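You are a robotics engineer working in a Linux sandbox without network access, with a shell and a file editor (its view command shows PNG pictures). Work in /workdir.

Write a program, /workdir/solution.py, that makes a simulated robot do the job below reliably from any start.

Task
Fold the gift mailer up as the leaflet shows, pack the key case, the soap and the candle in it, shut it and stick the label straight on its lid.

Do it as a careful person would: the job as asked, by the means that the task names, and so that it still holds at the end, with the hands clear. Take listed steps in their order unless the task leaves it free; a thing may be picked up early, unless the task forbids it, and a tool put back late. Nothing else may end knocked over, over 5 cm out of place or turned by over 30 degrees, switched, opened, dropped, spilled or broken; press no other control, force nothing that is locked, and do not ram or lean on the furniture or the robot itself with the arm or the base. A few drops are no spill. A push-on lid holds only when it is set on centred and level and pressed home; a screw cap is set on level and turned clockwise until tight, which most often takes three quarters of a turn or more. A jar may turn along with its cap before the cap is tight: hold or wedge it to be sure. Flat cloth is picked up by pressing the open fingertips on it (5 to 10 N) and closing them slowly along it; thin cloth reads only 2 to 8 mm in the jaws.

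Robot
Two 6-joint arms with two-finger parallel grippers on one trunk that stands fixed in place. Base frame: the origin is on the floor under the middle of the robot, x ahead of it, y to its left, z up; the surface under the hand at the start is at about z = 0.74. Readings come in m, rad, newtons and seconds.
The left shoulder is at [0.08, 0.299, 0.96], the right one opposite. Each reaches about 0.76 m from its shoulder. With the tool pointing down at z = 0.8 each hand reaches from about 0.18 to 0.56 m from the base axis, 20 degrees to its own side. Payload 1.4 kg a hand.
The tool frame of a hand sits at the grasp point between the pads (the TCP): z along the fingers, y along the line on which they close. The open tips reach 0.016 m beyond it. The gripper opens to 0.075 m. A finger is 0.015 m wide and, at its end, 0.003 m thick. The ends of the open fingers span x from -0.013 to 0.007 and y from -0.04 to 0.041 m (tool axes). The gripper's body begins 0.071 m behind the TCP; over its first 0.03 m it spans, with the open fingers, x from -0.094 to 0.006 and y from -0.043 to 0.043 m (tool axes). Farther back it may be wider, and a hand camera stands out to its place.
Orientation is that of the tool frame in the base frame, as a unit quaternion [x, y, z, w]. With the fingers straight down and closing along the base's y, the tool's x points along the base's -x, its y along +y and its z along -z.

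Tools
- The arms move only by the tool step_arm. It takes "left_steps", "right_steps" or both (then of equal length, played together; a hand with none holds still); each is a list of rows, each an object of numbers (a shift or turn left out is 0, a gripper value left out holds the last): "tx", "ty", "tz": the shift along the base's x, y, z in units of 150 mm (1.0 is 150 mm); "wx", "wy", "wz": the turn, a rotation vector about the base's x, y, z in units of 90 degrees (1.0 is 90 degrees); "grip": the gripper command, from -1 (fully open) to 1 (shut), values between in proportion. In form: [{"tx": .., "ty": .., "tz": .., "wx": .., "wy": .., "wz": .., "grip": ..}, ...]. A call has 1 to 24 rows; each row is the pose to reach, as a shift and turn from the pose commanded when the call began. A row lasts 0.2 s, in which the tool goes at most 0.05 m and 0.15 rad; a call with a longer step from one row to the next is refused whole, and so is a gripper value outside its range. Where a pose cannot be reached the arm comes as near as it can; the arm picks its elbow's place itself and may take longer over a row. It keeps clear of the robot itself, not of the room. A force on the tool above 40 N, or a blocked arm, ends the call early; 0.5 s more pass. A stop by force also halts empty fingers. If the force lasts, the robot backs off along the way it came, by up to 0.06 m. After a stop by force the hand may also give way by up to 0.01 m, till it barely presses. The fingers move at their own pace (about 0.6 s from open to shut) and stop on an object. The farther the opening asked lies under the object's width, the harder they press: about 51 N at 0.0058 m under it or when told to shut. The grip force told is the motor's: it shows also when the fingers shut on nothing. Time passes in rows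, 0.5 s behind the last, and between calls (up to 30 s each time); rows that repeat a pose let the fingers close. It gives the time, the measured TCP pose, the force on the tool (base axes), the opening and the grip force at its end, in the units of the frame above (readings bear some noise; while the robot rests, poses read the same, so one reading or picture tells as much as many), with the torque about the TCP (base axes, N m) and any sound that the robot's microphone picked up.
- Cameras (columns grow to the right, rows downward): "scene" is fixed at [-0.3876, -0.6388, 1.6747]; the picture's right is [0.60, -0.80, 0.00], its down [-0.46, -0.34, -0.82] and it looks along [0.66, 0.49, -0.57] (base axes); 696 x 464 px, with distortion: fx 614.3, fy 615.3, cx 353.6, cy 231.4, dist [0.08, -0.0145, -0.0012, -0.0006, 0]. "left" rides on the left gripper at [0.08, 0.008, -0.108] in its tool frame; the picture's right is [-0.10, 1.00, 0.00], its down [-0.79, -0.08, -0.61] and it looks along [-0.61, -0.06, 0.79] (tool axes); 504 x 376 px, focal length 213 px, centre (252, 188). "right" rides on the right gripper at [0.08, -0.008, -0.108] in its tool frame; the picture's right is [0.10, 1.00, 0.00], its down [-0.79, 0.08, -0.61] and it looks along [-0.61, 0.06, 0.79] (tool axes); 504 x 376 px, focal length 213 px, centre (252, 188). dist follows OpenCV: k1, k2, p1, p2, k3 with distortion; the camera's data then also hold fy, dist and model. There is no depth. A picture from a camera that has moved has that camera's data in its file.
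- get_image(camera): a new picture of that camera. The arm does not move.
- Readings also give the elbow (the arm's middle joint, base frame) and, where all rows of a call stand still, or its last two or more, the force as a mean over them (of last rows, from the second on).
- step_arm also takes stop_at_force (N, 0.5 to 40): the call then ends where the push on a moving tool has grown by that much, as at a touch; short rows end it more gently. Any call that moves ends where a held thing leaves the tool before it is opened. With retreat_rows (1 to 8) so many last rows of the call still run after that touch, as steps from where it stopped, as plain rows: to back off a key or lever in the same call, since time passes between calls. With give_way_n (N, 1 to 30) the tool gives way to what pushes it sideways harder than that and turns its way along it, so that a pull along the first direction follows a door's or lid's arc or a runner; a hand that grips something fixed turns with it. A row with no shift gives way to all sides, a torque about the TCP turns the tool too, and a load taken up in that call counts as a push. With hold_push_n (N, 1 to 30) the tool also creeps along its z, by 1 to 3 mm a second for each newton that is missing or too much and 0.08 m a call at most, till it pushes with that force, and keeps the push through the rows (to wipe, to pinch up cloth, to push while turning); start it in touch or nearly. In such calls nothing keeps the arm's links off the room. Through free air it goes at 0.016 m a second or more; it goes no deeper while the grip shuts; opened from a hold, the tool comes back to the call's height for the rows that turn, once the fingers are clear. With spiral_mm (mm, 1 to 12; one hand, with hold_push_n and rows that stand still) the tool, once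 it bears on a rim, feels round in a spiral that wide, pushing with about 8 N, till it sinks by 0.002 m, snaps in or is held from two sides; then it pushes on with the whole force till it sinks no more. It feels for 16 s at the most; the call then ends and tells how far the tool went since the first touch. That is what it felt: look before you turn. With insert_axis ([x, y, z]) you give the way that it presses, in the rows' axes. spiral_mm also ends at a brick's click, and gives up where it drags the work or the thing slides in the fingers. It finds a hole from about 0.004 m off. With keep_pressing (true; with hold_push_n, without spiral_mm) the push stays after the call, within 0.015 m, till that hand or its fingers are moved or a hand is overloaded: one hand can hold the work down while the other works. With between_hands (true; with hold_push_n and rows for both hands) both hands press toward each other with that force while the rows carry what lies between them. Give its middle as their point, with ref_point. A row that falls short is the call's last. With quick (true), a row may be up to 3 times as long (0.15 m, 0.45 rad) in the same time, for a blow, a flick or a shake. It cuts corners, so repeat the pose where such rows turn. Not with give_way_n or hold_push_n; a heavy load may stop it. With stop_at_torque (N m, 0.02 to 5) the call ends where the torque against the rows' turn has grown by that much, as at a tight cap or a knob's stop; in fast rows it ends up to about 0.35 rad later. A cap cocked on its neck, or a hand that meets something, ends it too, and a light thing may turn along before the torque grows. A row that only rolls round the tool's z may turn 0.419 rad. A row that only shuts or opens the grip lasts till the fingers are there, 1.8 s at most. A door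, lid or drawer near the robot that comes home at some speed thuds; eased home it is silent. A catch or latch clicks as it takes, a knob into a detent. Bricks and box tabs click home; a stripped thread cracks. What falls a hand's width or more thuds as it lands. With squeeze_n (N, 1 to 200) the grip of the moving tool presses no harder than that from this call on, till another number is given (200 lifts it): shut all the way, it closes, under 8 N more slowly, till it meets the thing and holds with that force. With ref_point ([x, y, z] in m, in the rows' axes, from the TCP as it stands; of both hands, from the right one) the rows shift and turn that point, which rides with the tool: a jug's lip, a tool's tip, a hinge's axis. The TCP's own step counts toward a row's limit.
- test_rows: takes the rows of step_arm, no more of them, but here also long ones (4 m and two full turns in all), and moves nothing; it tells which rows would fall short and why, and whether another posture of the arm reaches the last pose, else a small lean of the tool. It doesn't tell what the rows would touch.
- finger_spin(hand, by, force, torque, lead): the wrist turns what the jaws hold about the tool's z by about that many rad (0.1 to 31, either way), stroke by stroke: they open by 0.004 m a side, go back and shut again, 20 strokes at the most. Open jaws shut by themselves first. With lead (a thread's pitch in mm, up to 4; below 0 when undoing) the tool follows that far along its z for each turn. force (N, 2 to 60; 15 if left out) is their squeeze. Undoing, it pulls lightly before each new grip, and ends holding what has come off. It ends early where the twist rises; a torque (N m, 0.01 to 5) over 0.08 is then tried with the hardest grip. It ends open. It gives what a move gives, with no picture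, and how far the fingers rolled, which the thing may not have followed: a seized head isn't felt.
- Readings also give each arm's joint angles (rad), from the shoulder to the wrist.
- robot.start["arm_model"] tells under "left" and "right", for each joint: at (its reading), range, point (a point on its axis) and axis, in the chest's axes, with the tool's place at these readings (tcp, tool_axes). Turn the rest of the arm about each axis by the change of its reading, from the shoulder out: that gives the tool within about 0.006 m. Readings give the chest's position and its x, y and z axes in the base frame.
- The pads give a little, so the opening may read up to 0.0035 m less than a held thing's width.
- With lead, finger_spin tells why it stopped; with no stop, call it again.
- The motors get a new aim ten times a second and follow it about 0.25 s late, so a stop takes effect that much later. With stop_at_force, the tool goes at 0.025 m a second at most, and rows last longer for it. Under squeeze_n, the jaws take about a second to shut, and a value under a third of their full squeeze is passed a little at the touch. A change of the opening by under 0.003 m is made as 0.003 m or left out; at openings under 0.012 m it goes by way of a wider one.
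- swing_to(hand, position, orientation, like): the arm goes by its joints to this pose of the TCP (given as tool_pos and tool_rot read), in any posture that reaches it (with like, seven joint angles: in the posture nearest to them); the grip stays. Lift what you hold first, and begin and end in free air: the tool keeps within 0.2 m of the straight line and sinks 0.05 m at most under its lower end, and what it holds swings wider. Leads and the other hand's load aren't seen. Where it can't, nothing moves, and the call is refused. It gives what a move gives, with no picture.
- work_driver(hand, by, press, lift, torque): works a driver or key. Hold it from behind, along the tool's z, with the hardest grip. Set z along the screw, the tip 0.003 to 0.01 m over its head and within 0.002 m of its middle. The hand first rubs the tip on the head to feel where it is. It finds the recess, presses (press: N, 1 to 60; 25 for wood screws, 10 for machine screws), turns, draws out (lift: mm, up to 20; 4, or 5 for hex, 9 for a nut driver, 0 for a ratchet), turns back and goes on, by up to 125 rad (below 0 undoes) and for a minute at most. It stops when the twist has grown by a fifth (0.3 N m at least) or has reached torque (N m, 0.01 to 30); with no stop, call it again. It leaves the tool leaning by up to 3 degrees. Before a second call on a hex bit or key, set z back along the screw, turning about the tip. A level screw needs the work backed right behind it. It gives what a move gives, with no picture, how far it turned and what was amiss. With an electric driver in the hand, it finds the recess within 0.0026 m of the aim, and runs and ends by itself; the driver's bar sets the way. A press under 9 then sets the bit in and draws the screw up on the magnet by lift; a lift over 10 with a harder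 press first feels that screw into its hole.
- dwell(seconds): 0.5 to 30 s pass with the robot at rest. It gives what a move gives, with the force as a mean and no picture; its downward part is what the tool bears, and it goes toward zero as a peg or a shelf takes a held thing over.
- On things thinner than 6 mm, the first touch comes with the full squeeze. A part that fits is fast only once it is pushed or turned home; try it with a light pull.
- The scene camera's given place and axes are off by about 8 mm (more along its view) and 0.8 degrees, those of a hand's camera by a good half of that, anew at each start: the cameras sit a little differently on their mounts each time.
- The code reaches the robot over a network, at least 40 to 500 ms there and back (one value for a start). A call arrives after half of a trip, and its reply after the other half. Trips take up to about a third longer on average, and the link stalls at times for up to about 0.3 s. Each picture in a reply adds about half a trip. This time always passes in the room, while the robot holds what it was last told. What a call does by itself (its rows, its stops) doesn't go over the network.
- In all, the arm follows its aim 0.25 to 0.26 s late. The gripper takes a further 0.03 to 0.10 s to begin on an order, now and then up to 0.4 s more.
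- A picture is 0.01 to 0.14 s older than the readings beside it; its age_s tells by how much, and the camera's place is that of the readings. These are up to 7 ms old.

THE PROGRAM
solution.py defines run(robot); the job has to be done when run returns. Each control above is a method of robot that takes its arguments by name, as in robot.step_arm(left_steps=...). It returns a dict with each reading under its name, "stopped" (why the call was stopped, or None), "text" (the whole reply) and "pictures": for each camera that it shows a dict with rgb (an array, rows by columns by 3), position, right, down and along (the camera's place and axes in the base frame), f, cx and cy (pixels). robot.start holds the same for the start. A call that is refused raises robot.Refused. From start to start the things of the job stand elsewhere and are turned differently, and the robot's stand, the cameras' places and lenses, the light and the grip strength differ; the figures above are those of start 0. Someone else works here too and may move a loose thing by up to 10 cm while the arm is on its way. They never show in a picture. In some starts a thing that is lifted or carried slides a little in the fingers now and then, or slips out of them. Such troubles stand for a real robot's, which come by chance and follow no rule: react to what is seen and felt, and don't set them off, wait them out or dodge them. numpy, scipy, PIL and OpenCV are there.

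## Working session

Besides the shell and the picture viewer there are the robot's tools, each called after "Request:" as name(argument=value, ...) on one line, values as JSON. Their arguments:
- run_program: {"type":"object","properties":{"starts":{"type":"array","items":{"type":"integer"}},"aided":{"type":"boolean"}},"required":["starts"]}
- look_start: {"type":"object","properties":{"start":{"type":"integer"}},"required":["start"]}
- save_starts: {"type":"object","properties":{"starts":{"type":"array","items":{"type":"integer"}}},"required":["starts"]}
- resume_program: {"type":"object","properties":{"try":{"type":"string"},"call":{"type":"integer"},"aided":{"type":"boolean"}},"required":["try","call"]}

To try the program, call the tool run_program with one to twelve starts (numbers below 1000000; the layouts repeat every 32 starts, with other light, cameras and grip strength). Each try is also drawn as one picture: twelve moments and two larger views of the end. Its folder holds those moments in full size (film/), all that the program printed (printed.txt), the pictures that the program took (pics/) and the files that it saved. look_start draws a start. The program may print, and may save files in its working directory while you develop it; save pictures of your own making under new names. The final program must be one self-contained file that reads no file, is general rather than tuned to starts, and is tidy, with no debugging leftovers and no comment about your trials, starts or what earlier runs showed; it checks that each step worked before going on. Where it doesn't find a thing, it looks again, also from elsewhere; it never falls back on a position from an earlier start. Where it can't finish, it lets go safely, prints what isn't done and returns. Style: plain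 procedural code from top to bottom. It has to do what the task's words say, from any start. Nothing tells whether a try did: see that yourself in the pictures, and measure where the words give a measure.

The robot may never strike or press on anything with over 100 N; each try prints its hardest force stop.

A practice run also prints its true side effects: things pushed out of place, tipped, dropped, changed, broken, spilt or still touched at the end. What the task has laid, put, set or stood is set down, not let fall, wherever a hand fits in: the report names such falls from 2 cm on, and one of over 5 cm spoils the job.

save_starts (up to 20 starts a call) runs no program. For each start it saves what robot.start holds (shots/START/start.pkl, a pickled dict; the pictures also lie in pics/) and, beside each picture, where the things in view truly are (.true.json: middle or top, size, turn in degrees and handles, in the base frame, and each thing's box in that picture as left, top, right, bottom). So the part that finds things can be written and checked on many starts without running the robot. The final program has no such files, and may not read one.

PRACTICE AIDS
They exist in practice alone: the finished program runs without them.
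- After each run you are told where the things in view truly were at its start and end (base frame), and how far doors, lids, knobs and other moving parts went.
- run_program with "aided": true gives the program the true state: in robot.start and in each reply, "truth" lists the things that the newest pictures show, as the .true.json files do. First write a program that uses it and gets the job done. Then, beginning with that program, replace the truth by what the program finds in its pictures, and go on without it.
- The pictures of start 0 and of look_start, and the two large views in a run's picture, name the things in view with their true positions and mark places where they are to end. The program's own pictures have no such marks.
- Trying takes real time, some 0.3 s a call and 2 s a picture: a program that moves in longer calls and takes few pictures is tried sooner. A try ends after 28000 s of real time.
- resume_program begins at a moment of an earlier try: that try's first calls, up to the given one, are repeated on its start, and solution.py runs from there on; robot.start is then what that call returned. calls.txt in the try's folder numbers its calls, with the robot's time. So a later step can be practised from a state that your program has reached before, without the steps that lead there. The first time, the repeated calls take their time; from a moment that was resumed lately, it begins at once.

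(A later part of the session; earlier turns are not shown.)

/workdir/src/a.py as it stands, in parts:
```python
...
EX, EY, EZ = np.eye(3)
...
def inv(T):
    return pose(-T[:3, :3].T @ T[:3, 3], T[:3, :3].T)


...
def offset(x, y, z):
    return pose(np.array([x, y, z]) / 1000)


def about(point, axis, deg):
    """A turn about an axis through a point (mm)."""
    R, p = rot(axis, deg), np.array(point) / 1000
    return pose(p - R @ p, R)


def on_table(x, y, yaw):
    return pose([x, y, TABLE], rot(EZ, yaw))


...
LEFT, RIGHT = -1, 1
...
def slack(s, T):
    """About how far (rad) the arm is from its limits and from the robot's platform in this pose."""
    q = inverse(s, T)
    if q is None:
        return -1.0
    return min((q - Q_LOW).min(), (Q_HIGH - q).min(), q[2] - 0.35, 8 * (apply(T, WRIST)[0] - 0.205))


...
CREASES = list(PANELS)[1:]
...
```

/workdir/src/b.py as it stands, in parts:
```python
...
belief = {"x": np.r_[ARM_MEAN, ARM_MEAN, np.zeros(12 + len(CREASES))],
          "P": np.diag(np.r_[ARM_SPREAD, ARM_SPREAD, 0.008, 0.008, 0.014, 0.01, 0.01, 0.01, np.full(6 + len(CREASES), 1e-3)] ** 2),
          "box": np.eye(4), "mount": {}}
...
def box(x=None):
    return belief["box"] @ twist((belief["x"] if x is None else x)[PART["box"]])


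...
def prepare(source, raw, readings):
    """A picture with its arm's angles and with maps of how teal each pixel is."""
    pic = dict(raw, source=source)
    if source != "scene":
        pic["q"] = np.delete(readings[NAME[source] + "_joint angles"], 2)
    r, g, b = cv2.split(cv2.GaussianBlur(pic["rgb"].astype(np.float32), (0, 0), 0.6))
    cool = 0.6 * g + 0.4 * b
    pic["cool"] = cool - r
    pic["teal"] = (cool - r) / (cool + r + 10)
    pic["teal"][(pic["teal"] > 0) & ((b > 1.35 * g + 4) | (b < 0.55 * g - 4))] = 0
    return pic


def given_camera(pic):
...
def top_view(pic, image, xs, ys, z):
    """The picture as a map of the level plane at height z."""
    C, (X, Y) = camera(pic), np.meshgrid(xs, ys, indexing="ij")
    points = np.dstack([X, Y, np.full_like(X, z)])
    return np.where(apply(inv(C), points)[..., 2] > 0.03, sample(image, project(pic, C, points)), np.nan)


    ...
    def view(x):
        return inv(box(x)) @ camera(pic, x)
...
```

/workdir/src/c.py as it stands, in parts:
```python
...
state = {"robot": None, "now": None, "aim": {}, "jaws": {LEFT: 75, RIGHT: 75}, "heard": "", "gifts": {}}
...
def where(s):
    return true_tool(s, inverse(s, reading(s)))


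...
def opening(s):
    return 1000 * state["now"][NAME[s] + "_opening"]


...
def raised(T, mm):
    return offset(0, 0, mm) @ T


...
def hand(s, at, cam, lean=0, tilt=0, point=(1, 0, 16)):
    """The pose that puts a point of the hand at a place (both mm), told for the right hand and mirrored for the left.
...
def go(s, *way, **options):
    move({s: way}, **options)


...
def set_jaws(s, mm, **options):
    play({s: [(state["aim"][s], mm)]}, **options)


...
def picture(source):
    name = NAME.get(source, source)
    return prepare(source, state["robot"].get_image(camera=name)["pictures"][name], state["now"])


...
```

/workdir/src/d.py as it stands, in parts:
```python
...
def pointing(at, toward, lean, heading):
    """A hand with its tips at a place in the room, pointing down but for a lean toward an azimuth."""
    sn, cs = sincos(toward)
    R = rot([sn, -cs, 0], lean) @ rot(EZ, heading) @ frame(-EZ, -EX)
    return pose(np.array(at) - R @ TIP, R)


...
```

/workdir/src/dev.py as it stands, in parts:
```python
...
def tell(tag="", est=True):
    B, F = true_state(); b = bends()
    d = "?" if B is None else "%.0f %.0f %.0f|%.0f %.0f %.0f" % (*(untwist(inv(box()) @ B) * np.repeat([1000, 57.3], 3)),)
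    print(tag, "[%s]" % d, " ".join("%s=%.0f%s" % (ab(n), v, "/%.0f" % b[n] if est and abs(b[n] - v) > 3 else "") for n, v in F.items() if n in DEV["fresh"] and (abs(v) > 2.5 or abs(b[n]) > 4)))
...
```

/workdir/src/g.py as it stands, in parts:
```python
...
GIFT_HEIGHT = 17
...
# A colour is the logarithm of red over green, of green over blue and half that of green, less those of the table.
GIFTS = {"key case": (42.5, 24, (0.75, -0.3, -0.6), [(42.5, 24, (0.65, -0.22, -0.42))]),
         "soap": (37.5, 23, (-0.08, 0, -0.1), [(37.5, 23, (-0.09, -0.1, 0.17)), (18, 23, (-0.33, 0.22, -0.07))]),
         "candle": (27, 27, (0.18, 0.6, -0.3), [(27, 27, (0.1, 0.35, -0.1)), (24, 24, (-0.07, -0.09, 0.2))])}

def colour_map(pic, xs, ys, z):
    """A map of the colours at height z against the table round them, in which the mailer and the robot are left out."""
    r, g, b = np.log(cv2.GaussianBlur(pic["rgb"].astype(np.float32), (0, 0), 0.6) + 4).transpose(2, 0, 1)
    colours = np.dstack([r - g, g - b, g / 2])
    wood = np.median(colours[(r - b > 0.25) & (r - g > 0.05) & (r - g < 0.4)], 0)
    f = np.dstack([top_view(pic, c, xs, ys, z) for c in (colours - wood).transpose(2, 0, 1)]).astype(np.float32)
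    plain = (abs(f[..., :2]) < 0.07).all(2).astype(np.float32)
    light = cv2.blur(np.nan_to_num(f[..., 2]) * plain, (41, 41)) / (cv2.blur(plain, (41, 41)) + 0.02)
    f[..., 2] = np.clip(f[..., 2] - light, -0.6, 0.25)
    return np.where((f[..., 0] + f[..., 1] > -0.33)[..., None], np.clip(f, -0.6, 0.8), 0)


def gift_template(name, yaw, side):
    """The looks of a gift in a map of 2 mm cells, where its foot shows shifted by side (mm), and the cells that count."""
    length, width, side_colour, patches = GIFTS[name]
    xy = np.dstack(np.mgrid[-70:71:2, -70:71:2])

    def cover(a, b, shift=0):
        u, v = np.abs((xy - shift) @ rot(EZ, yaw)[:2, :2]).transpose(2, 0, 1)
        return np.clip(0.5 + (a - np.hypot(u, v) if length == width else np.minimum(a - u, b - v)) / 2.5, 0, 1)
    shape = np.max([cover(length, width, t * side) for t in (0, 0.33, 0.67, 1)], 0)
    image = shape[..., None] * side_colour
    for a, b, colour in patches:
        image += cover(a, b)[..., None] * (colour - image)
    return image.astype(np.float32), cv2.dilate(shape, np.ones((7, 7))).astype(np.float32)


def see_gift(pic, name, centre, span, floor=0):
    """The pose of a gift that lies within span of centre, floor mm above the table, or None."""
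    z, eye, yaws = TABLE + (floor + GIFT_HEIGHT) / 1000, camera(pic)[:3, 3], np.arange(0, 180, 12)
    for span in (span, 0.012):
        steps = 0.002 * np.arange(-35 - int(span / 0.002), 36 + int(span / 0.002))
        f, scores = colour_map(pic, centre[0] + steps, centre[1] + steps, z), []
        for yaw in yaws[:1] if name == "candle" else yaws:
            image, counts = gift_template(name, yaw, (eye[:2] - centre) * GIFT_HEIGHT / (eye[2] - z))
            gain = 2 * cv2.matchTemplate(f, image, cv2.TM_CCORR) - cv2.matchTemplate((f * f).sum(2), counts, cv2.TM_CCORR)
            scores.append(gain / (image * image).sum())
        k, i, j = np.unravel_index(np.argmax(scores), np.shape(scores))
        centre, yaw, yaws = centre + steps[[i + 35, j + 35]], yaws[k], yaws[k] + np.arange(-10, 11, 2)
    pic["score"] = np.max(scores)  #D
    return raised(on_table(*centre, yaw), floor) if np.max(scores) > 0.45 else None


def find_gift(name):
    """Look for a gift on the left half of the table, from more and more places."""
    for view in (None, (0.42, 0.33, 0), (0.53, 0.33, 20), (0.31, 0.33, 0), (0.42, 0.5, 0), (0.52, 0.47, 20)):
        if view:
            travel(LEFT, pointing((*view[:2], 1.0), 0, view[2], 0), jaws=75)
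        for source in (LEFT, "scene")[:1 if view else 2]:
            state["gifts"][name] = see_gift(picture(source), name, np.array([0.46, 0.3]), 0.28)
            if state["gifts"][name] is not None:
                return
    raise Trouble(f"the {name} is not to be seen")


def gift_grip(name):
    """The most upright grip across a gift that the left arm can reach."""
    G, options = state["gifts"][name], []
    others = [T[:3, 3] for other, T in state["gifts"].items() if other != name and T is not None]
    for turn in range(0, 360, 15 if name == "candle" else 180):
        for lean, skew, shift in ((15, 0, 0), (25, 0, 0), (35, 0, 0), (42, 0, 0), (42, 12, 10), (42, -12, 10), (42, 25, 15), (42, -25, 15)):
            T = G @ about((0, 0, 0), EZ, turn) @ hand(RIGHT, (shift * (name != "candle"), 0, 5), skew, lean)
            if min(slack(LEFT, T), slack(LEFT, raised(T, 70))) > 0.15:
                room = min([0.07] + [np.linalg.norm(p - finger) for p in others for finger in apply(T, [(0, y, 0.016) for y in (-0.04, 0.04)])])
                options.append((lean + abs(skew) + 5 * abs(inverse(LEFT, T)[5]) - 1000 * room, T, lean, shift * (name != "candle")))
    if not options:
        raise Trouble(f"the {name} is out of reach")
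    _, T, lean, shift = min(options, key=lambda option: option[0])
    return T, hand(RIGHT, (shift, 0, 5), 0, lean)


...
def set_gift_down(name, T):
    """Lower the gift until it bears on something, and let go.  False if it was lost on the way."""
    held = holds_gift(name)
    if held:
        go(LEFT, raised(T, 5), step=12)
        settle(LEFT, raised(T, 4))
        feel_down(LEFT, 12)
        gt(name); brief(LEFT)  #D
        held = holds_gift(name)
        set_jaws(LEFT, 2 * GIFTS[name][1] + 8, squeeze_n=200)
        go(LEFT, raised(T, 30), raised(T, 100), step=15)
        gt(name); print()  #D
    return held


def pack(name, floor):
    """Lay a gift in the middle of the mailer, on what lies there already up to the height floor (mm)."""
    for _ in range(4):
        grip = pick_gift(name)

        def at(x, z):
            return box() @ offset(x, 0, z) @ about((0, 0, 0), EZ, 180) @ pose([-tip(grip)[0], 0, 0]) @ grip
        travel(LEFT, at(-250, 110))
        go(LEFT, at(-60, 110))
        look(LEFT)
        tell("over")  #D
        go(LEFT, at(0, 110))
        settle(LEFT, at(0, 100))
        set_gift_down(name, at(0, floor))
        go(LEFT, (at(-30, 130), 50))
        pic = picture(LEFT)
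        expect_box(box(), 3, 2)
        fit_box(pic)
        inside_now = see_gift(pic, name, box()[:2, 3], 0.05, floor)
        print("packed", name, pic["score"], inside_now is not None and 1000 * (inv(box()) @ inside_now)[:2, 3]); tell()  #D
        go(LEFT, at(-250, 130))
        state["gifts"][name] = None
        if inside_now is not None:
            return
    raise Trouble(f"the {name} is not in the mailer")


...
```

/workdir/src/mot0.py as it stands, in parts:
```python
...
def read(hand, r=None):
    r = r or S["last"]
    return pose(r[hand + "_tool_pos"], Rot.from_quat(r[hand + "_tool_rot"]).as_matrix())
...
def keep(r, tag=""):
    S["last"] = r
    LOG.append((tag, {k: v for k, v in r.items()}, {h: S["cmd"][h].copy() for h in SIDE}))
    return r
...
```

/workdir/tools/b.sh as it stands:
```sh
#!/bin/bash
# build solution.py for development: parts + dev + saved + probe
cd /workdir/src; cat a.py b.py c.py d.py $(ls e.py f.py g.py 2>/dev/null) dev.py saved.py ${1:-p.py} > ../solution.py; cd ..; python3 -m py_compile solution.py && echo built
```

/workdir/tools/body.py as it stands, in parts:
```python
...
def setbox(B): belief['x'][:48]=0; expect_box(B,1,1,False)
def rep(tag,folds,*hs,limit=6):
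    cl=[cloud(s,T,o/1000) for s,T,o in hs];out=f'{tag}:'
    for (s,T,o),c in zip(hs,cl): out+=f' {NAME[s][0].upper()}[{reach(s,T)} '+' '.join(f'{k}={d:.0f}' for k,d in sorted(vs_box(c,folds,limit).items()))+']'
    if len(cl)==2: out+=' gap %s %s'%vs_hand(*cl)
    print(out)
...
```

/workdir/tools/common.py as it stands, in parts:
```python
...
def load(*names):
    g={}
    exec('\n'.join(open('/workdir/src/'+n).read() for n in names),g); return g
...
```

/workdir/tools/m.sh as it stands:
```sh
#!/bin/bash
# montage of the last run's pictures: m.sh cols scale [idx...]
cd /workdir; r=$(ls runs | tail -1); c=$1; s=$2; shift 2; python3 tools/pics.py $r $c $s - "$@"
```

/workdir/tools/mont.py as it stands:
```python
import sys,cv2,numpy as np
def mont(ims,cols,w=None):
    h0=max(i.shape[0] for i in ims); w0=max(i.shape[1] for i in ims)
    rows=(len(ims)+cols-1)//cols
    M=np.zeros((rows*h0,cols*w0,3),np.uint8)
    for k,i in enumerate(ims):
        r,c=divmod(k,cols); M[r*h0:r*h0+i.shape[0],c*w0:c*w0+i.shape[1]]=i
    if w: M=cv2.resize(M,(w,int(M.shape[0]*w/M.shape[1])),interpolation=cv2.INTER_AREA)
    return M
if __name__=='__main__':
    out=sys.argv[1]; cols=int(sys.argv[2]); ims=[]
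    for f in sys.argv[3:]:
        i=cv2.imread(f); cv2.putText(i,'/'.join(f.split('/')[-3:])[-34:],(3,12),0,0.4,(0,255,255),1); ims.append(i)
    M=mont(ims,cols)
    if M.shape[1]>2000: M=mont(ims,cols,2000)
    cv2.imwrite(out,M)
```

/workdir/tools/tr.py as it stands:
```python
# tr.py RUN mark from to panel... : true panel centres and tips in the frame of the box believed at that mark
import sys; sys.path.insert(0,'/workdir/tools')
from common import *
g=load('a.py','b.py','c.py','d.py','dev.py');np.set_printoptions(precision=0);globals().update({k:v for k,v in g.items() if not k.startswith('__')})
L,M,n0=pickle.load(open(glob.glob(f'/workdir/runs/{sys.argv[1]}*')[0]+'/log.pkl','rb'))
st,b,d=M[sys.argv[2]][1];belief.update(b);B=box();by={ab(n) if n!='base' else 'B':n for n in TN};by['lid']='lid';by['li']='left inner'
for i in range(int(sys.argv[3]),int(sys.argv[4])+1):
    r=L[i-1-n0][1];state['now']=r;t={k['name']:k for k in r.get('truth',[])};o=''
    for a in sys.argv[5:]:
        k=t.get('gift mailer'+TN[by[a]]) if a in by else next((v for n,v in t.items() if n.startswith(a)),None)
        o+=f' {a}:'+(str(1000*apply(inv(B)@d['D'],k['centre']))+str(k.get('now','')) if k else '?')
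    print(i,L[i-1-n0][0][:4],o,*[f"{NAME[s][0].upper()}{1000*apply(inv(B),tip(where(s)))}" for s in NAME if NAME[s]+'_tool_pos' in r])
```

```bash
cd /workdir && tools/m.sh 4 0.75 c214 c226 c239 c251 2>&1; cat runs/051_start9/calls.txt | sed -n '214,262p' | cut -c1-60 | tr '\n' ';'; python3 tools/tr.py 048 rolled2 198 198 B 2>&1 | tail -1
```

```text
23 pictures
214 382.0 s get_image;215 383.4 s step_arm;216 384.3 s step_arm;217 386.6 s step_arm;218 387.5 s step_arm;219 388.4 s step_arm;220 389.3 s step_arm;221 390.2 s step_arm;222 391.1 s step_arm;223 392.6 s step_arm;224 394.9 s step_arm;225 396.0 s step_arm;226 396.2 s get_image;227 398.9 s step_arm;228 399.1 s get_image;229 400.0 s get_image;230 404.7 s step_arm;231 404.9 s get_image;232 406.8 s step_arm;233 407.6 s step_arm;234 408.5 s step_arm;235 410.6 s step_arm;236 412.5 s step_arm;237 415.8 s step_arm;238 417.9 s step_arm;239 418.1 s get_image;240 419.5 s step_arm;241 420.4 s step_arm;242 421.2 s step_arm;243 423.4 s step_arm;244 424.2 s step_arm;245 425.1 s step_arm;246 426.0 s step_arm;247 426.9 s step_arm;248 428.4 s step_arm;249 430.8 s step_arm;250 431.9 s step_arm;251 432.1 s get_image;252 434.8 s step_arm;253 435.0 s get_image;254 435.7 s get_image;255 439.5 s step_arm;256 439.7 s get_image;257 441.5 s step_arm;258 441.7 s get_image;259 444.1 s step_arm;260 444.3 s get_image;261 448.4 s step_arm;262 449.3 s swing_to;IndexError: list index out of range
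```

View /workdir/tmp/m.png

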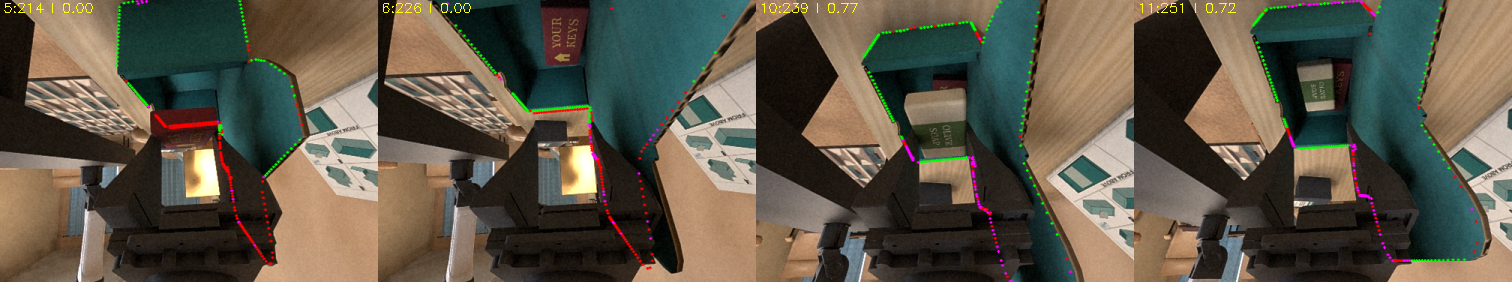

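```bash
cd /workdir && python3 - <<'E'
import sys; sys.path.insert(0,'/workdir/tools')
from common import *
L,M,n0=pickle.load(open(f'runs/051_start9/log.pkl','rb'))
for i in list(range(222,228))+list(range(252,n0+len(L)+1)):
    e=L[i-1-n0];r=e[1];t={k['name']:k for k in r.get('truth',[])}
    if 'left_tool_pos' in r: print(i,e[0][:5],np.array(r['left_tool_pos']),np.array(r['left_joint angles']),r['left_opening'],t.get('gift mailer',{}).get('centre'),[l for l in r['text'].split('\n') if 'short' in l or 'reach' in l])
E
sed -n '258,272p' runs/051_start9/calls.txt
```

```text
222 step_ [0.38 0.05 0.76] [ 0.5   0.62  0.    2.1  -0.03  0.99 -0.84] 0.0485 [0.382, 0.04, 0.741] []
223 step_ [0.38 0.05 0.76] [ 0.5   0.62  0.    2.1  -0.04  0.99 -0.84] 0.0535 [0.381, 0.04, 0.743] []
224 step_ [0.38 0.05 0.85] [ 0.5   0.36  0.    2.    0.35  1.   -0.84] 0.0558 [0.374, 0.044, 0.837] []
225 step_ [0.38 0.08 0.88] [ 0.43  0.26  0.    1.99  0.49  0.97 -0.91] 0.0508 [0.364, 0.055, 0.742] []
227 step_ [0.36 0.3  0.88] [-0.25  0.24  0.    2.    1.06  0.87 -1.78] 0.0508 [0.364, 0.055, 0.741] []
252 step_ [0.36 0.31 0.89] [-0.02  0.2   0.    1.96  1.01  1.33 -1.56] 0.0515 [0.368, 0.058, 0.741] []
255 step_ [0.44 0.34 1.01] [-0.07  0.57  0.    0.95  1.52  1.59 -0.09] 0.0749 [0.368, 0.058, 0.741] []
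257 step_ [0.52 0.34 1.01] [-0.07  0.7   0.    0.73  1.39  1.57 -0.08] 0.0749 [0.368, 0.058, 0.741] []
259 step_ [0.31 0.33 1.01] [-0.1   0.11  0.    1.58  1.47  1.59 -0.11] 0.0749 [0.368, 0.058, 0.741] []
261 step_ [0.4  0.04 0.84] [ 0.68  0.54  0.    1.69  0.6   1.43 -0.82] 0.0749 [0.307, 0.014, 0.778] []
262 swing [0.4  0.04 0.84] [ 0.68  0.55  0.    1.68  0.61  1.43 -0.81] 0.0749 [0.307, 0.014, 0.778] []
266 step_ [0.44 0.34 1.01] [-0.08  0.58  0.    0.94  1.53  1.59 -0.09] 0.0749 [0.312, 0.053, 0.741] []
268 step_ [0.52 0.34 1.01] [-0.07  0.69  0.    0.75  1.38  1.57 -0.08] 0.0749 [0.312, 0.053, 0.741] []
270 step_ [0.31 0.33 1.01] [-0.09  0.11  0.    1.58  1.48  1.59 -0.1 ] 0.0749 [0.312, 0.053, 0.741] []
258 441.7 s get_image
259 444.1 s step_arm
260 444.3 s get_image
261 448.4 s step_arm
262 449.3 s swing_to
263 449.5 s get_image
264 450.1 s get_image
265 450.9 s get_image
266 454.8 s step_arm
267 454.9 s get_image
268 456.7 s step_arm
269 456.9 s get_image
270 459.4 s step_arm
271 459.8 s get_image
```

```bash
cd /workdir && cat > tools/refit.py <<'E'
# refit.py RUN... : redo every logged outline fit from its logged prior; prints old share -> new share, error vs truth
import sys,warnings; sys.path.insert(0,'/workdir/tools'); warnings.simplefilter('ignore')
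from common import *
g=load('a.py','b.py','c.py','d.py','e.py','f.py','g.py','dev.py');globals().update({k:v for k,v in g.items() if not k.startswith('__')})
for run in sys.argv[1:]:
  for d in sorted(glob.glob(f'/workdir/runs/{run}*')):
    L,M,n0=pickle.load(open(d+'/log.pkl','rb'));now=None
    for i,e in enumerate(L):
        if 'left_joint angles' in e[1]: now=e[1]
        if e[0]=='get_image' and e[3] and now and n0+i>20:
            st,b,dv=copy.deepcopy(e[3][2]);belief.update(b);DEV.update(dv);state.update(st,now=now)
            p=prepare({'left':LEFT,'right':RIGHT}.get(e[2],'scene'),e[1]['pictures'][e[2]],now)
            sh=g['_fit_box'](p);tell(f'{d[14:17]}:{n0+i+1}{e[2][0]} {e[3][1]:.2f}->{sh:.2f}')
E
python3 - <<'E'
import re
s=open('/workdir/src/b.py').read()
s=s.replace('''    pic["teal"][(pic["teal"] > 0) & ((b > 1.35 * g + 4) | (b < 0.55 * g - 4))] = 0
''','''    pic["teal"][(pic["teal"] > 0) & ((b > 1.35 * g + 4) | (b < 0.55 * g - 4))] = 0
    dark = cv2.dilate(r, np.ones((3, 3))) < 0.42 * np.median(r[pic["teal"] < -0.1])
    pic["teal"][dark] = np.maximum(pic["teal"][dark], -0.05)
''')
open('/workdir/src/b.py','w').write(s)
E
python3 tools/refit.py 046 048 051 2>&1 | cut -c1-150
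```

```text
046:47s 0.89->0.93 [-2 -2 -3|-0 -0 -0] 
046:63s 0.87->0.93 [-4 -1 -3|-0 0 0] lbe=-40 li=-4
046:64r 0.99->0.99 [-4 -2 -3|0 0 0] lbe=-40 li=-4
046:74s 0.89->0.89 [0 -5 0|0 0 -0] fr=87 ba=80 rbe=-19/-42 li=-4
046:75l 0.89->0.89 [-0 -5 0|0 0 0] fr=87 ba=80 rbe=-19/-42 li=-4
046:91s 0.75->0.79 [-0 -5 0|0 -0 0] lfe=97/92 fr=87 ba=93/96 rbe=-20/-41 li=-0/-5
046:92l 0.93->0.93 [-1 -5 0|0 -0 0] lfe=97/92 fr=87 ba=93 rbe=-20/-41 li=-0/-4
046:121s 0.75->0.75 [1 -6 3|3 -0 -0] lfe=89 li=95 fr=86 ba=89/95 rbe=-20/-41 li=-1/-5
046:122l 0.87->0.87 [2 -5 2|3 -0 -0] lfe=89 li=95/91 fr=86 ba=89/94 rbe=-20/-41 li=-1/-5
048:132s 0.73->0.74 [1 -4 2|2 0 0] lfe=90 li=95 fr=86 ba=89/94 rbe=-20/-40 li=-1/-5
048:133l 0.86->0.86 [1 -4 1|2 -0 0] lfe=90 li=95 fr=86 ba=89/94 rbe=-20/-40 li=-1/-5
048:144s 0.68->0.71 [0 -6 1|1 -0 1] lfe=90 li=95 lo=90/85 lt=85 fr=88 ba=89/93 lbe=90 li=-1/-5
048:145r 0.87->0.88 [-1 -5 0|1 -0 1] lfe=90/86 li=95/92 lo=90/85 lt=85 fr=88 ba=89/93 lbe=90 li=-1/-5
048:158s 0.73->0.76 [-0 -5 0|0 -0 1] lfe=90/86 li=95/92 lo=90/85 lt=84 rfe=98/91 fr=86 ba=89/93 lbe=90 li=-1/-5
048:159r 0.89->0.91 [-0 -4 0|0 -0 1] lfe=90/85 li=95/92 lo=90/85 lt=84/81 rfe=98/90 fr=86 ba=89/92 lbe=90 li=-1/-4
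048:195s 0.67->0.68 [0 -2 2|2 0 1] lfe=89/85 li=95/91 lo=90/85 lt=84/81 rfe=90 fr=89 ba=89 lbe=90 li=-1/-4
048:196r 0.86->0.88 [-1 -3 2|2 0 1] lfe=89/85 li=95/91 lo=90/86 lt=84/80 rfe=90 fr=89 ba=89 lbe=90 li=-1/-4
051:202s 0.82->0.82 [-0 -4 -0|0 -0 0] li=95/92 lo=90/85 lt=84/80 fr=89 ba=89 lbe=90 li=-2
051:203l 0.93->0.92 [-0 -5 0|1 -0 0] li=95/92 lo=90/86 lt=84/78 fr=89 ba=89 lbe=90 li=-2
051:214l 0.00->0.50 [-0 -5 0|1 -0 0] li=95/92 lo=90/86 lt=84/75 rt=94/90 fr=89 ba=89 lbe=90
051:226l 0.00->0.52 [-7 -12 -1|0 -0 1] li=96/92 lt=83/78 rt=93/81 fr=89 ba=89/92 lbe=90 li=-5
051:239l 0.77->0.89 [-3 -11 -0|1 0 0] li=96/92 lo=90/86 lt=83/75 rt=93 fr=89 ba=89 lbe=90 li=-4
051:251l 0.72->0.82 [-2 -9 -0|0 0 -0] li=96/92 lo=90 lt=83/73 rt=93 fr=89 ba=89 lbe=90 li=-4
```

```bash
cd /workdir && python3 - <<'E'
s=open('/workdir/src/g.py').read()
s=s.replace('''GIFTS = {"key case": (42.5, 24, (0.75, -0.3, -0.6), [(42.5, 24, (0.65, -0.22, -0.42))]),
         "soap": (37.5, 23, (-0.08, 0, -0.1), [(37.5, 23, (-0.09, -0.1, 0.17)), (18, 23, (-0.33, 0.22, -0.07))]),
''','''GIFTS = {"soap": (37.5, 23, (-0.08, 0, -0.1), [(37.5, 23, (-0.09, -0.1, 0.17)), (18, 23, (-0.33, 0.22, -0.07))]),
         "key case": (42.5, 24, (0.75, -0.3, -0.6), [(42.5, 24, (0.65, -0.22, -0.42))]),
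''')
s=s.replace('''np.where((f[..., 0] + f[..., 1] > -0.33)[..., None], np.clip(f, -0.6, 0.8), 0)''','''np.where(((f[..., 1] > -0.17) | (f[..., 0] > 0.2))[..., None], np.clip(f, (-0.4, -0.4, -1), 0.8), 0).astype(np.float32)''')
s=s.replace('''(0.42, 0.33, 0), (0.53, 0.33, 20), (0.31, 0.33, 0), (0.42, 0.5, 0), (0.52, 0.47, 20)''','''(0.42, 0.33, 5), (0.53, 0.33, 25), (0.31, 0.33, 0), (0.39, 0.5, 10), (0.5, 0.47, 25)''').replace("(*view[:2], 1.0)","(*view[:2], 0.97)")
s=s.replace('''            state["gifts"][name] = see_gift(picture(source), name, np.array([0.46, 0.3]), 0.28)
            if state["gifts"][name] is not None:
                return
''','''            G = see_gift(picture(source), name, np.array([0.46, 0.3]), 0.28)
            if G is not None and (abs((inv(box()) @ G)[:2, 3]) > (0.09, 0.055)).any():
                state["gifts"][name] = G
                return
''')
s=s.replace('''        set_jaws(LEFT, 2 * GIFTS[name][1] + 8, squeeze_n=200)
        go(LEFT, raised(T, 30), raised(T, 100), step=15)
''','''        set_jaws(LEFT, opening(LEFT) + 5, squeeze_n=200)
        go(LEFT, raised(T, 22), raised(T, 26), (raised(T, 50), 30), raised(T, 100), step=12)
''')
s=s.replace("        set_gift_down(name, at(0, floor))","        laid = set_gift_down(name, at(0, floor))").replace("        if inside_now is not None:\n            return","        if laid or inside_now is not None:\n            return")
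s=s.replace("(shift * (name != \"candle\"), 0, 5)","(shift * (name != \"candle\"), 0, 6)").replace("hand(RIGHT, (shift, 0, 5), 0, lean)","hand(RIGHT, (shift, 0, 6), 0, lean)")
open('/workdir/src/g.py','w').write(s)
E
cat > tmp/g5.py <<'E'
import sys,time; sys.path.insert(0,'/workdir/tools')
from common import *
g=load('a.py','b.py','c.py','d.py','g.py','dev.py');globals().update({k:v for k,v in g.items() if not k.startswith('__')})
L,M,n0=pickle.load(open('runs/051_start9/log.pkl','rb'))
for i,n,fl in((226,'key case',3),(251,'soap',20)):
    e=L[i-1-n0];belief.update(e[3][2][1]);p=prepare(LEFT,e[1]['pictures']['left'],L[i-2-n0][1]);see_gift(p,n,box()[:2,3],.05,fl);print(n,p['score'])
    c=box()[:2,3];xs=np.arange(-.05,.05,.002);f=colour_map(p,c[0]+xs,c[1]+xs,.757+fl/1000);print(f[20,::5].T)
print([slack(LEFT,pointing((*v[:2],.97),0,v[2],0)) for v in ((0.42, 0.33, 5), (0.53, 0.33, 25), (0.31, 0.33, 0), (0.39, 0.5, 10), (0.5, 0.47, 25))])
E
python3 tmp/g5.py; python3 tmp/g4.py | head -12
```

```text
key case 0.6342936
[[ 0.   0.   0.7  0.6  0.6  0.3  0.4  0.4  0.5  0.6]
 [ 0.   0.  -0.4 -0.2 -0.3 -0.1 -0.1 -0.2 -0.2 -0.4]
 [ 0.   0.  -0.5 -0.4 -0.4 -0.2 -0.3 -0.4 -0.5 -0.5]]
soap -0.5360046
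[[ 0.   0.  -0.1 -0.1 -0.4 -0.3 -0.3 -0.2 -0.1 -0.2]
 [ 0.   0.  -0.1 -0.1  0.2  0.1  0.  -0.  -0.1 -0.1]
 [ 0.   0.   0.2  0.2 -0.  -0.   0.1  0.1  0.2 -0.2]]
[np.float64(0.1699605972076943), np.float64(0.5071150011267167), np.float64(0.19181111294415354), np.float64(0.22474322856365014), np.float64(0.4596644907207632)]
0  | 0.62   -1   1   1 | 0.78    2   2  -0 | 0.69    2   1   0      | 0.87    1  -1   1 | 0.79    2  -0  -0 | 0.04 ------------      | 0.74    1  -1  -1 | 0.85    2   2  -2 | 0.82    2   3   0 0.3
1  | 0.86   -3  -0   0 | 0.80   -0   3   1 | 0.67    1   2   0      | 0.09 ------------ | 0.19 ------------ | 0.60    1  -2   0      | 0.78    1  -2   0 | 0.80    2   7  -3 | 0.16 ------------ 0.3
2  | 0.85    3   3  -1 | 0.78    5   3  -3 | 0.72    4   3   0      | 0.65    5   1  -1 | 0.58    9  15 -33 | 0.11 ------------      | 0.83    7   1   1 | 0.84    9   3  -1 | 0.78    8   1   0 0.3
3  | 0.27 ------------ | 0.79   -2  -2  -1 | 0.62   -4  -1   0      | 0.09 ------------ | 0.76   -0  -2   1 | 0.09 ------------      | 0.86   -2   2   0 | 0.84   -0  -2  -1 | 0.80   -0  -1   0 0.3
4  | 0.85    1   3  -1 | 0.64    4   1  -2 | 0.66    5   3   0      | 0.41 ------------ | 0.78    4   1   0 | 0.15 ------------      | 0.68    1  -1  -1 | 0.82    2   1   0 | 0.78    1   3   0 0.4
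5  | 0.17 ------------ | 0.78   -3  -3   1 | 0.35 ------------      | 0.12 ------------ | 0.77   -3  -5  -1 | 0.67   -1  -3   0      | 0.81   -1  -1   0 | 0.08 ------------ | 0.62   -1   1   0 0.4
6  | 0.69    4 -11  -2 | 0.75   -1   7  -2 | 0.61    5   4   0
7  | 0.86   -3 -15  -1 | 0.76    4 -17  -2 | 0.73   -5 -24   0
8  | 0.84   -2  18   5 | 0.77   -5  19   6 | 0.47  -13  30   0
9  | 0.84    1   1  -1 | 0.48   19 -16  82 | 0.74   -1   0   0
10  | 0.84  -12 -22  -2 | 0.46   -6 -24  -2 | 0.39 ------------
11  | 0.23 ------------ | 0.79    4 -10  -2 | 0.16 ------------
```

```bash
cd /workdir && python3 - <<'E'
s=open('/workdir/src/g.py').read()
s=s.replace('''    return np.where(((f[..., 1] > -0.17) | (f[..., 0] > 0.2))[..., None], np.clip(f, (-0.4, -0.4, -1), 0.8), 0).astype(np.float32)
''','''    keep = (f[..., 0] + f[..., 1] > -0.35) & (top_view(pic, pic["teal"], xs, ys, z) < 0.22)
    return np.where(keep[..., None], np.clip(f, -0.6, 0.8), 0)
''')
open('/workdir/src/g.py','w').write(s)
E
python3 tmp/g5.py | grep -v '\['; tools/b.sh
```

```text
key case 0.64760387
soap 0.22290808
built
```

```bash
cd /workdir && python3 - <<'E'
s=open('/workdir/src/g.py').read()
s=s.replace('''def gift_template(name, yaw, side):
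    """The looks of a gift in a map of 2 mm cells, where its foot shows shifted by side (mm), and the cells that count."""''','''def gift_template(name, yaw, side):
    """The looks and the shape of a gift in a map of 2 mm cells, where its foot shows shifted by side (mm)."""''')
s=s.replace("return image.astype(np.float32), cv2.dilate(shape, np.ones((7, 7))).astype(np.float32)","return image.astype(np.float32), shape.astype(np.float32)")
s=s.replace('''            image, counts = gift_template(name, yaw, (eye[:2] - centre) * GIFT_HEIGHT / (eye[2] - z))
''','''            image, shape = gift_template(name, yaw, (eye[:2] - centre) * GIFT_HEIGHT / (eye[2] - z))
            counts = shape if floor else cv2.dilate(shape, np.ones((7, 7)))
''')
open('/workdir/src/g.py','w').write(s)
E
python3 tmp/g5.py | grep -v '\['; tools/b.sh; python3 tools/dry.py
```

```text
key case 0.6545856
soap 0.5951798
built
dry done
```

Request:
resume_program(try="048_start9", call=197, aided=true)

```text
start 9: the program ran to its end; ended at 472 s after 82 calls; force stops 0; side effects: none; picture: runs/052_start9/film.png
truly, at the start (base frame, m): gift mailer middle [0.353, 0.012, 0.741], turned -91.0 degrees; key case middle [0.653, 0.314, 0.748], turned 112.0 degrees; gift mailer inside top [0.357, 0.012, 0.743], turned -91.0 degrees; soap middle [0.425, 0.365, 0.748], turned 13.0 degrees; candle middle [0.485, 0.252, 0.749], turned -59.0 degrees; label middle [0.29, -0.354, 0.815], turned -105.0 degrees; label feeder middle [0.327, -0.364, 0.777], turned -105.0 degrees; gift mailer left inner wall middle [0.359, 0.21, 0.741], turned to -0.0 degrees (shut 90.0, open 0.0); gift mailer left wall top middle [0.358, 0.173, 0.741], turned to -0.0 degrees (shut 90.0, open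 0.0); gift mailer left outer wall middle [0.357, 0.135, 0.741], turned to -0.0 degrees (shut 90.0, open 0.0); gift mailer left front ear middle [0.272, 0.122, 0.741], turned to -0.0 degrees (shut 90.0, open 0.0); gift mailer left back ear middle [0.441, 0.118, 0.741], turned to 0.0 degrees (shut 90.0, open 0.0); gift mailer front wall middle [0.268, 0.014, 0.741], turned to 0.0 degrees (shut 90.0, open 0.0); gift mailer left lid wing middle [0.526, 0.11, 0.741], turned to 0.0 degrees (shut 90.0, open 0.0); gift mailer back wall middle [0.44, 0.01, 0.741], turned to -0.0 degrees (shut 90.0, open 0.0); gift mailer right inner wall middle [0.348, -0.186, 0.741], turned to -0.0 degrees (shut 90.0, open 0.0)
truly, at the end (base frame, m): gift mailer middle [0.398, -0.105, 0.741], turned -88.0 degrees; key case middle [0.377, 0.053, 0.748], turned 96.0 degrees; gift mailer inside top [0.402, -0.104, 0.743], turned -88.0 degrees; soap middle [0.405, -0.116, 0.751], turned -94.0 degrees; candle middle [0.364, 0.057, 0.766], turned -132.0 degrees; label middle [0.29, -0.354, 0.815], turned -105.0 degrees; label feeder middle [0.327, -0.364, 0.777], turned -105.0 degrees; gift mailer left lid wing middle [0.448, -0.001, 0.86], turned to -0.2 degrees (shut 90.0, open 0.0); gift mailer left wall top middle [0.396, -0.019, 0.811], turned to 88.2 degrees (shut 90.0, open 0.0); gift mailer left outer wall middle [0.396, -0.016, 0.776], turned to 89.6 degrees (shut 90.0, open 0.0); gift mailer left inner wall middle [0.396, -0.023, 0.777], turned to 91.2 degrees (shut 90.0, open 0.0); gift mailer right lid wing middle [0.453, -0.205, 0.86], turned to 0.9 degrees (shut 90.0, open 0.0); gift mailer right wall top middle [0.4, -0.19, 0.81], turned to 92.5 degrees (shut 90.0, open 0.0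); gift mailer right front ear middle [0.371, -0.19, 0.775], turned to 89.5 degrees (shut 90.0, open 0.0); gift mailer right outer wall middle [0.401, -0.193, 0.776], turned to 89.6 degrees (shut 90.0, open 0.0); gift mailer right inner wall middle [0.4, -0.186, 0.777], turned to 86.9 degrees (shut 90.0, open 0.0)
truly, parts that move: gift mailer left inner wall turns from 90 (shut) to 0 (open) degrees: -0 at the start, -0 to 96.3 on the way, 91.2 at the end; gift mailer left wall top turns from 90 (shut) to 0 (open) degrees: -0 at the start, -0 to 88.4 on the way, 88.2 at the end; gift mailer left outer wall turns from 90 (shut) to 0 (open) degrees: -0 at the start, -0 to 90.4 on the way, 89.6 at the end; gift mailer left front ear turns from 90 (shut) to 0 (open) degrees: -0 at the start, -0 to -0 on the way, -0 at the end; gift mailer left back ear turns from 90 (shut) to 0 (open) degrees: 0 at the start, 0 to 91.1 on the way, 89.5 at the end; gift mailer front wall turns from 90 (shut) to 0 (open) degrees: 0 at the start, 0 to 89.4 on the way, 89.4 at the end; gift mailer left lid wing turns from 90 (shut) to 0 (open) degrees: 0 at the start, -0.2 to 1.2 on the way, -0.2 at the end; gift mailer back wall turns from 90 (shut) to 0 (open) degrees: -0 at the start, -0 to 90 on the way, 90 at the end
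free [-0 -5 0|1 -0 0] li=95/92 lo=90/86 lt=84/78 fr=89 ba=89 lbe=90 li=-2
soap grip 45.5
{tip -4 -2 3 z8 tilt 0 } over [-0 -5 0|1 -0 0] li=95/92 lo=90/86 lt=84/75 rt=94/90 fr=89 ba=89 lbe=90
{tip -2 -3 5 z15 tilt 5 box 13 -1 -1} (-2 -1 10|-0 -2 7) {tip -1 -6 -95 z13 tilt 2 box 13 7 -5} 
NOFIT 224
packed soap 0.4432643 False
 [-7 -11 6|-6 -0 7] li=96/92 lo=90/86 lt=83/75 rt=93 fr=89 ba=89 lbe=90 li=-7 tu=36/1
key case grip 48.2
{tip -5 1 3 z9 tilt 0 } NOFIT 237
over [22 -8 0|-0 0 1] li=96/92 lo=90/86 lt=83/75 rt=93 fr=89 ba=90 lbe=90 tu=43/1
{tip -3 1 12 z23 tilt 20 } (-15 -4 11|1 2 7) {tip -7 12 -116 z8 tilt 0 } 
NOFIT 250
packed key case 0.51110226 [-6.3 -3.4]
 [135 -3 0|-0 0 -4] li=91 lo=90/86 lt=88/75 fr=89 ba=90 lbe=90 tu=48/1
candle grip 52.1
{tip -8 -1 4 z9 tilt 0 } NOFIT 262
over [135 -3 0|-0 0 -4] li=91 lo=90/86 lt=88/75 fr=89 ba=90 lbe=90 tu=48/1
{tip -5 3 3 z31 tilt 1 } (-15 -17 28|1 1 0) {tip -21 15 -115 z26 tilt 0 } 
NOFIT 277
packed candle 0.12383712 False
 [146 -2 0|0 0 -4] li=91 lo=90/86 lt=88/75 fr=89 ba=90 lbe=90 tu=58/1
MARK packed 279
```

```bash
cd /workdir && cat > tmp/g6.py <<'E'
import sys; sys.path.insert(0,'/workdir/tools')
from body import *
F={n:90 for n in CREASES if n not in('lid','tuck') and 'wing' not in n}
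for B in((.382,.041,-84),(.38,0,-90),(.38,.1,-70),(.38,.1,-110),(.38,.15,-90)):
  setbox(on_table(*B))
  for lean in(15,25,35):
    for z in(3,):
        rep(f'{B} {lean} {z}',F,(LEFT,box()@offset(0,0,z)@about((0,0,0),EZ,180)@hand(RIGHT,(0,0,6),0,lean),50),limit=25)
E
python3 tmp/g6.py | sed 's/tip.\/[a-z ]*=[0-9]* *//g; s/f.\/[a-z ]*\(ear\|inner\|top\|outer\|base\)=[0-9]* *//g'; ls runs/052_start9/film
```

```text
(0.382, 0.041, -84) 15 3: L[ f+/back=5 f+/lid=3 f+/right wing=18 f-/front=5 j4/tuck=24 j5/lid=7 j5/right wing=23 j5/tuck=0 l4/tuck=0 motor/lid=21 motor/tuck=22 rail/back=11 rail/front=11 rail/lid=7 rail/right wing=9 wrist/lid=23 wrist/tuck=20]
(0.382, 0.041, -84) 25 3: L[ f+/back=4 f+/lid=3 f+/right wing=25 f-/front=4 j5/lid=8 j5/tuck=0 l4/tuck=0 motor/lid=21 motor/tuck=22 rail/back=8 rail/front=8 rail/lid=7 rail/right wing=24 wrist/lid=22 wrist/tuck=20]
(0.382, 0.041, -84) 35 3: L[ f+/back=3 f+/lid=4 f-/front=3 j5/left wing=18 j5/lid=4 j5/tuck=0 l4/lid=23 l4/tuck=1 motor/lid=21 motor/tuck=23 rail/back=7 rail/front=7 rail/left wing=15 rail/lid=7 rail/tuck=21 wrist/left wing=25 wrist/lid=20 wrist/tuck=20]
(0.38, 0, -90) 15 3: L[ f+/back=5 f+/lid=3 f+/right wing=18 f-/front=5 j4/tuck=24 j5/lid=6 j5/right wing=23 j5/tuck=0 l4/tuck=0 motor/lid=21 motor/tuck=22 rail/back=11 rail/front=11 rail/lid=7 rail/right wing=9 wrist/lid=23 wrist/tuck=20]
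(0.38, 0, -90) 25 3: L[ f+/back=4 f+/lid=3 f+/right wing=25 f-/front=4 j5/lid=8 j5/tuck=0 l4/tuck=0 motor/lid=21 motor/tuck=22 rail/back=8 rail/front=8 rail/lid=7 rail/right wing=24 wrist/lid=22 wrist/tuck=20]
(0.38, 0, -90) 35 3: L[ f+/back=3 f+/lid=4 f-/front=3 j5/left wing=17 j5/lid=4 j5/tuck=0 l4/lid=22 l4/tuck=0 motor/lid=21 motor/tuck=23 rail/back=7 rail/front=7 rail/left wing=15 rail/lid=7 rail/tuck=21 wrist/left wing=25 wrist/lid=20 wrist/tuck=20]
(0.38, 0.1, -70) 15 3: L[ f+/back=5 f+/lid=3 f+/right wing=18 f-/front=5 j4/tuck=24 j5/lid=9 j5/right wing=20 j5/tuck=0 l4/tuck=0 motor/lid=21 motor/tuck=22 rail/back=11 rail/front=11 rail/lid=7 rail/right wing=9 wrist/lid=23 wrist/tuck=20]
(0.38, 0.1, -70) 25 3: L[ f+/back=4 f+/lid=3 f+/right wing=25 f-/front=4 j5/lid=11 j5/tuck=0 l4/tuck=0 motor/lid=21 motor/tuck=22 rail/back=8 rail/front=8 rail/lid=7 rail/right wing=24 wrist/lid=22 wrist/tuck=20]
(0.38, 0.1, -70) 35 3: L[ f+/back=3 f+/lid=4 f-/front=3 j5/left wing=24 j5/lid=8 j5/tuck=0 l4/tuck=0 motor/lid=21 motor/tuck=23 rail/back=7 rail/front=7 rail/left wing=15 rail/lid=7 rail/tuck=21 wrist/left wing=25 wrist/lid=20 wrist/tuck=20]
(0.38, 0.1, -110) 15 3: L[ f+/back=5 f+/lid=3 f+/right wing=18 f-/front=5 j5/lid=0 j5/tuck=0 l4/lid=22 l4/tuck=0 motor/lid=21 motor/tuck=22 rail/back=11 rail/front=11 rail/lid=7 rail/right wing=9 wrist/lid=23 wrist/tuck=20]
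(0.38, 0.1, -110) 25 3: L[ f+/back=4 f+/lid=3 f+/right wing=25 f-/front=4 j5/left wing=24 j5/lid=0 j5/tuck=0 l4/lid=20 l4/tuck=0 motor/lid=21 motor/tuck=22 rail/back=8 rail/front=8 rail/lid=7 rail/right wing=24 wrist/lid=22 wrist/tuck=20]
(0.38, 0.1, -110) 35 3: L[ f+/back=3 f+/lid=4 f-/front=3 j5/left wing=2 j5/lid=3 j5/tuck=2 l4/left wing=18 l4/lid=12 l4/tuck=0 motor/lid=21 motor/tuck=23 rail/back=7 rail/front=7 rail/left wing=15 rail/lid=7 rail/tuck=21 wrist/left wing=25 wrist/lid=20 wrist/tuck=20]
(0.38, 0.15, -90) 15 3: L[ f+/back=5 f+/lid=3 f+/right wing=18 f-/front=5 j5/lid=0 j5/tuck=0 l4/lid=23 l4/tuck=0 motor/lid=21 motor/tuck=22 rail/back=11 rail/front=11 rail/lid=7 rail/right wing=9 wrist/lid=23 wrist/tuck=20]
(0.38, 0.15, -90) 25 3: L[ f+/back=4 f+/lid=3 f+/right wing=25 f-/front=4 j5/lid=1 j5/tuck=0 l4/lid=22 l4/tuck=0 motor/lid=21 motor/tuck=22 rail/back=8 rail/front=8 rail/lid=7 rail/right wing=24 wrist/lid=22 wrist/tuck=20]
(0.38, 0.15, -90) 35 3: L[ f+/back=3 f+/lid=4 f-/front=3 j5/left wing=9 j5/lid=0 j5/tuck=0 l4/left wing=20 l4/lid=15 l4/tuck=0 motor/lid=21 motor/tuck=23 rail/back=7 rail/front=7 rail/left wing=15 rail/lid=7 rail/tuck=21 wrist/left wing=25 wrist/lid=20 wrist/tuck=20]
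00_355s.png
01_365s.png
02_365s.png
03_385s.png
04_399s.png
05_399s.png
06_421s.png
07_421s.png
08_444s.png
09_468s.png
10_468s.png
11_472s.png
```

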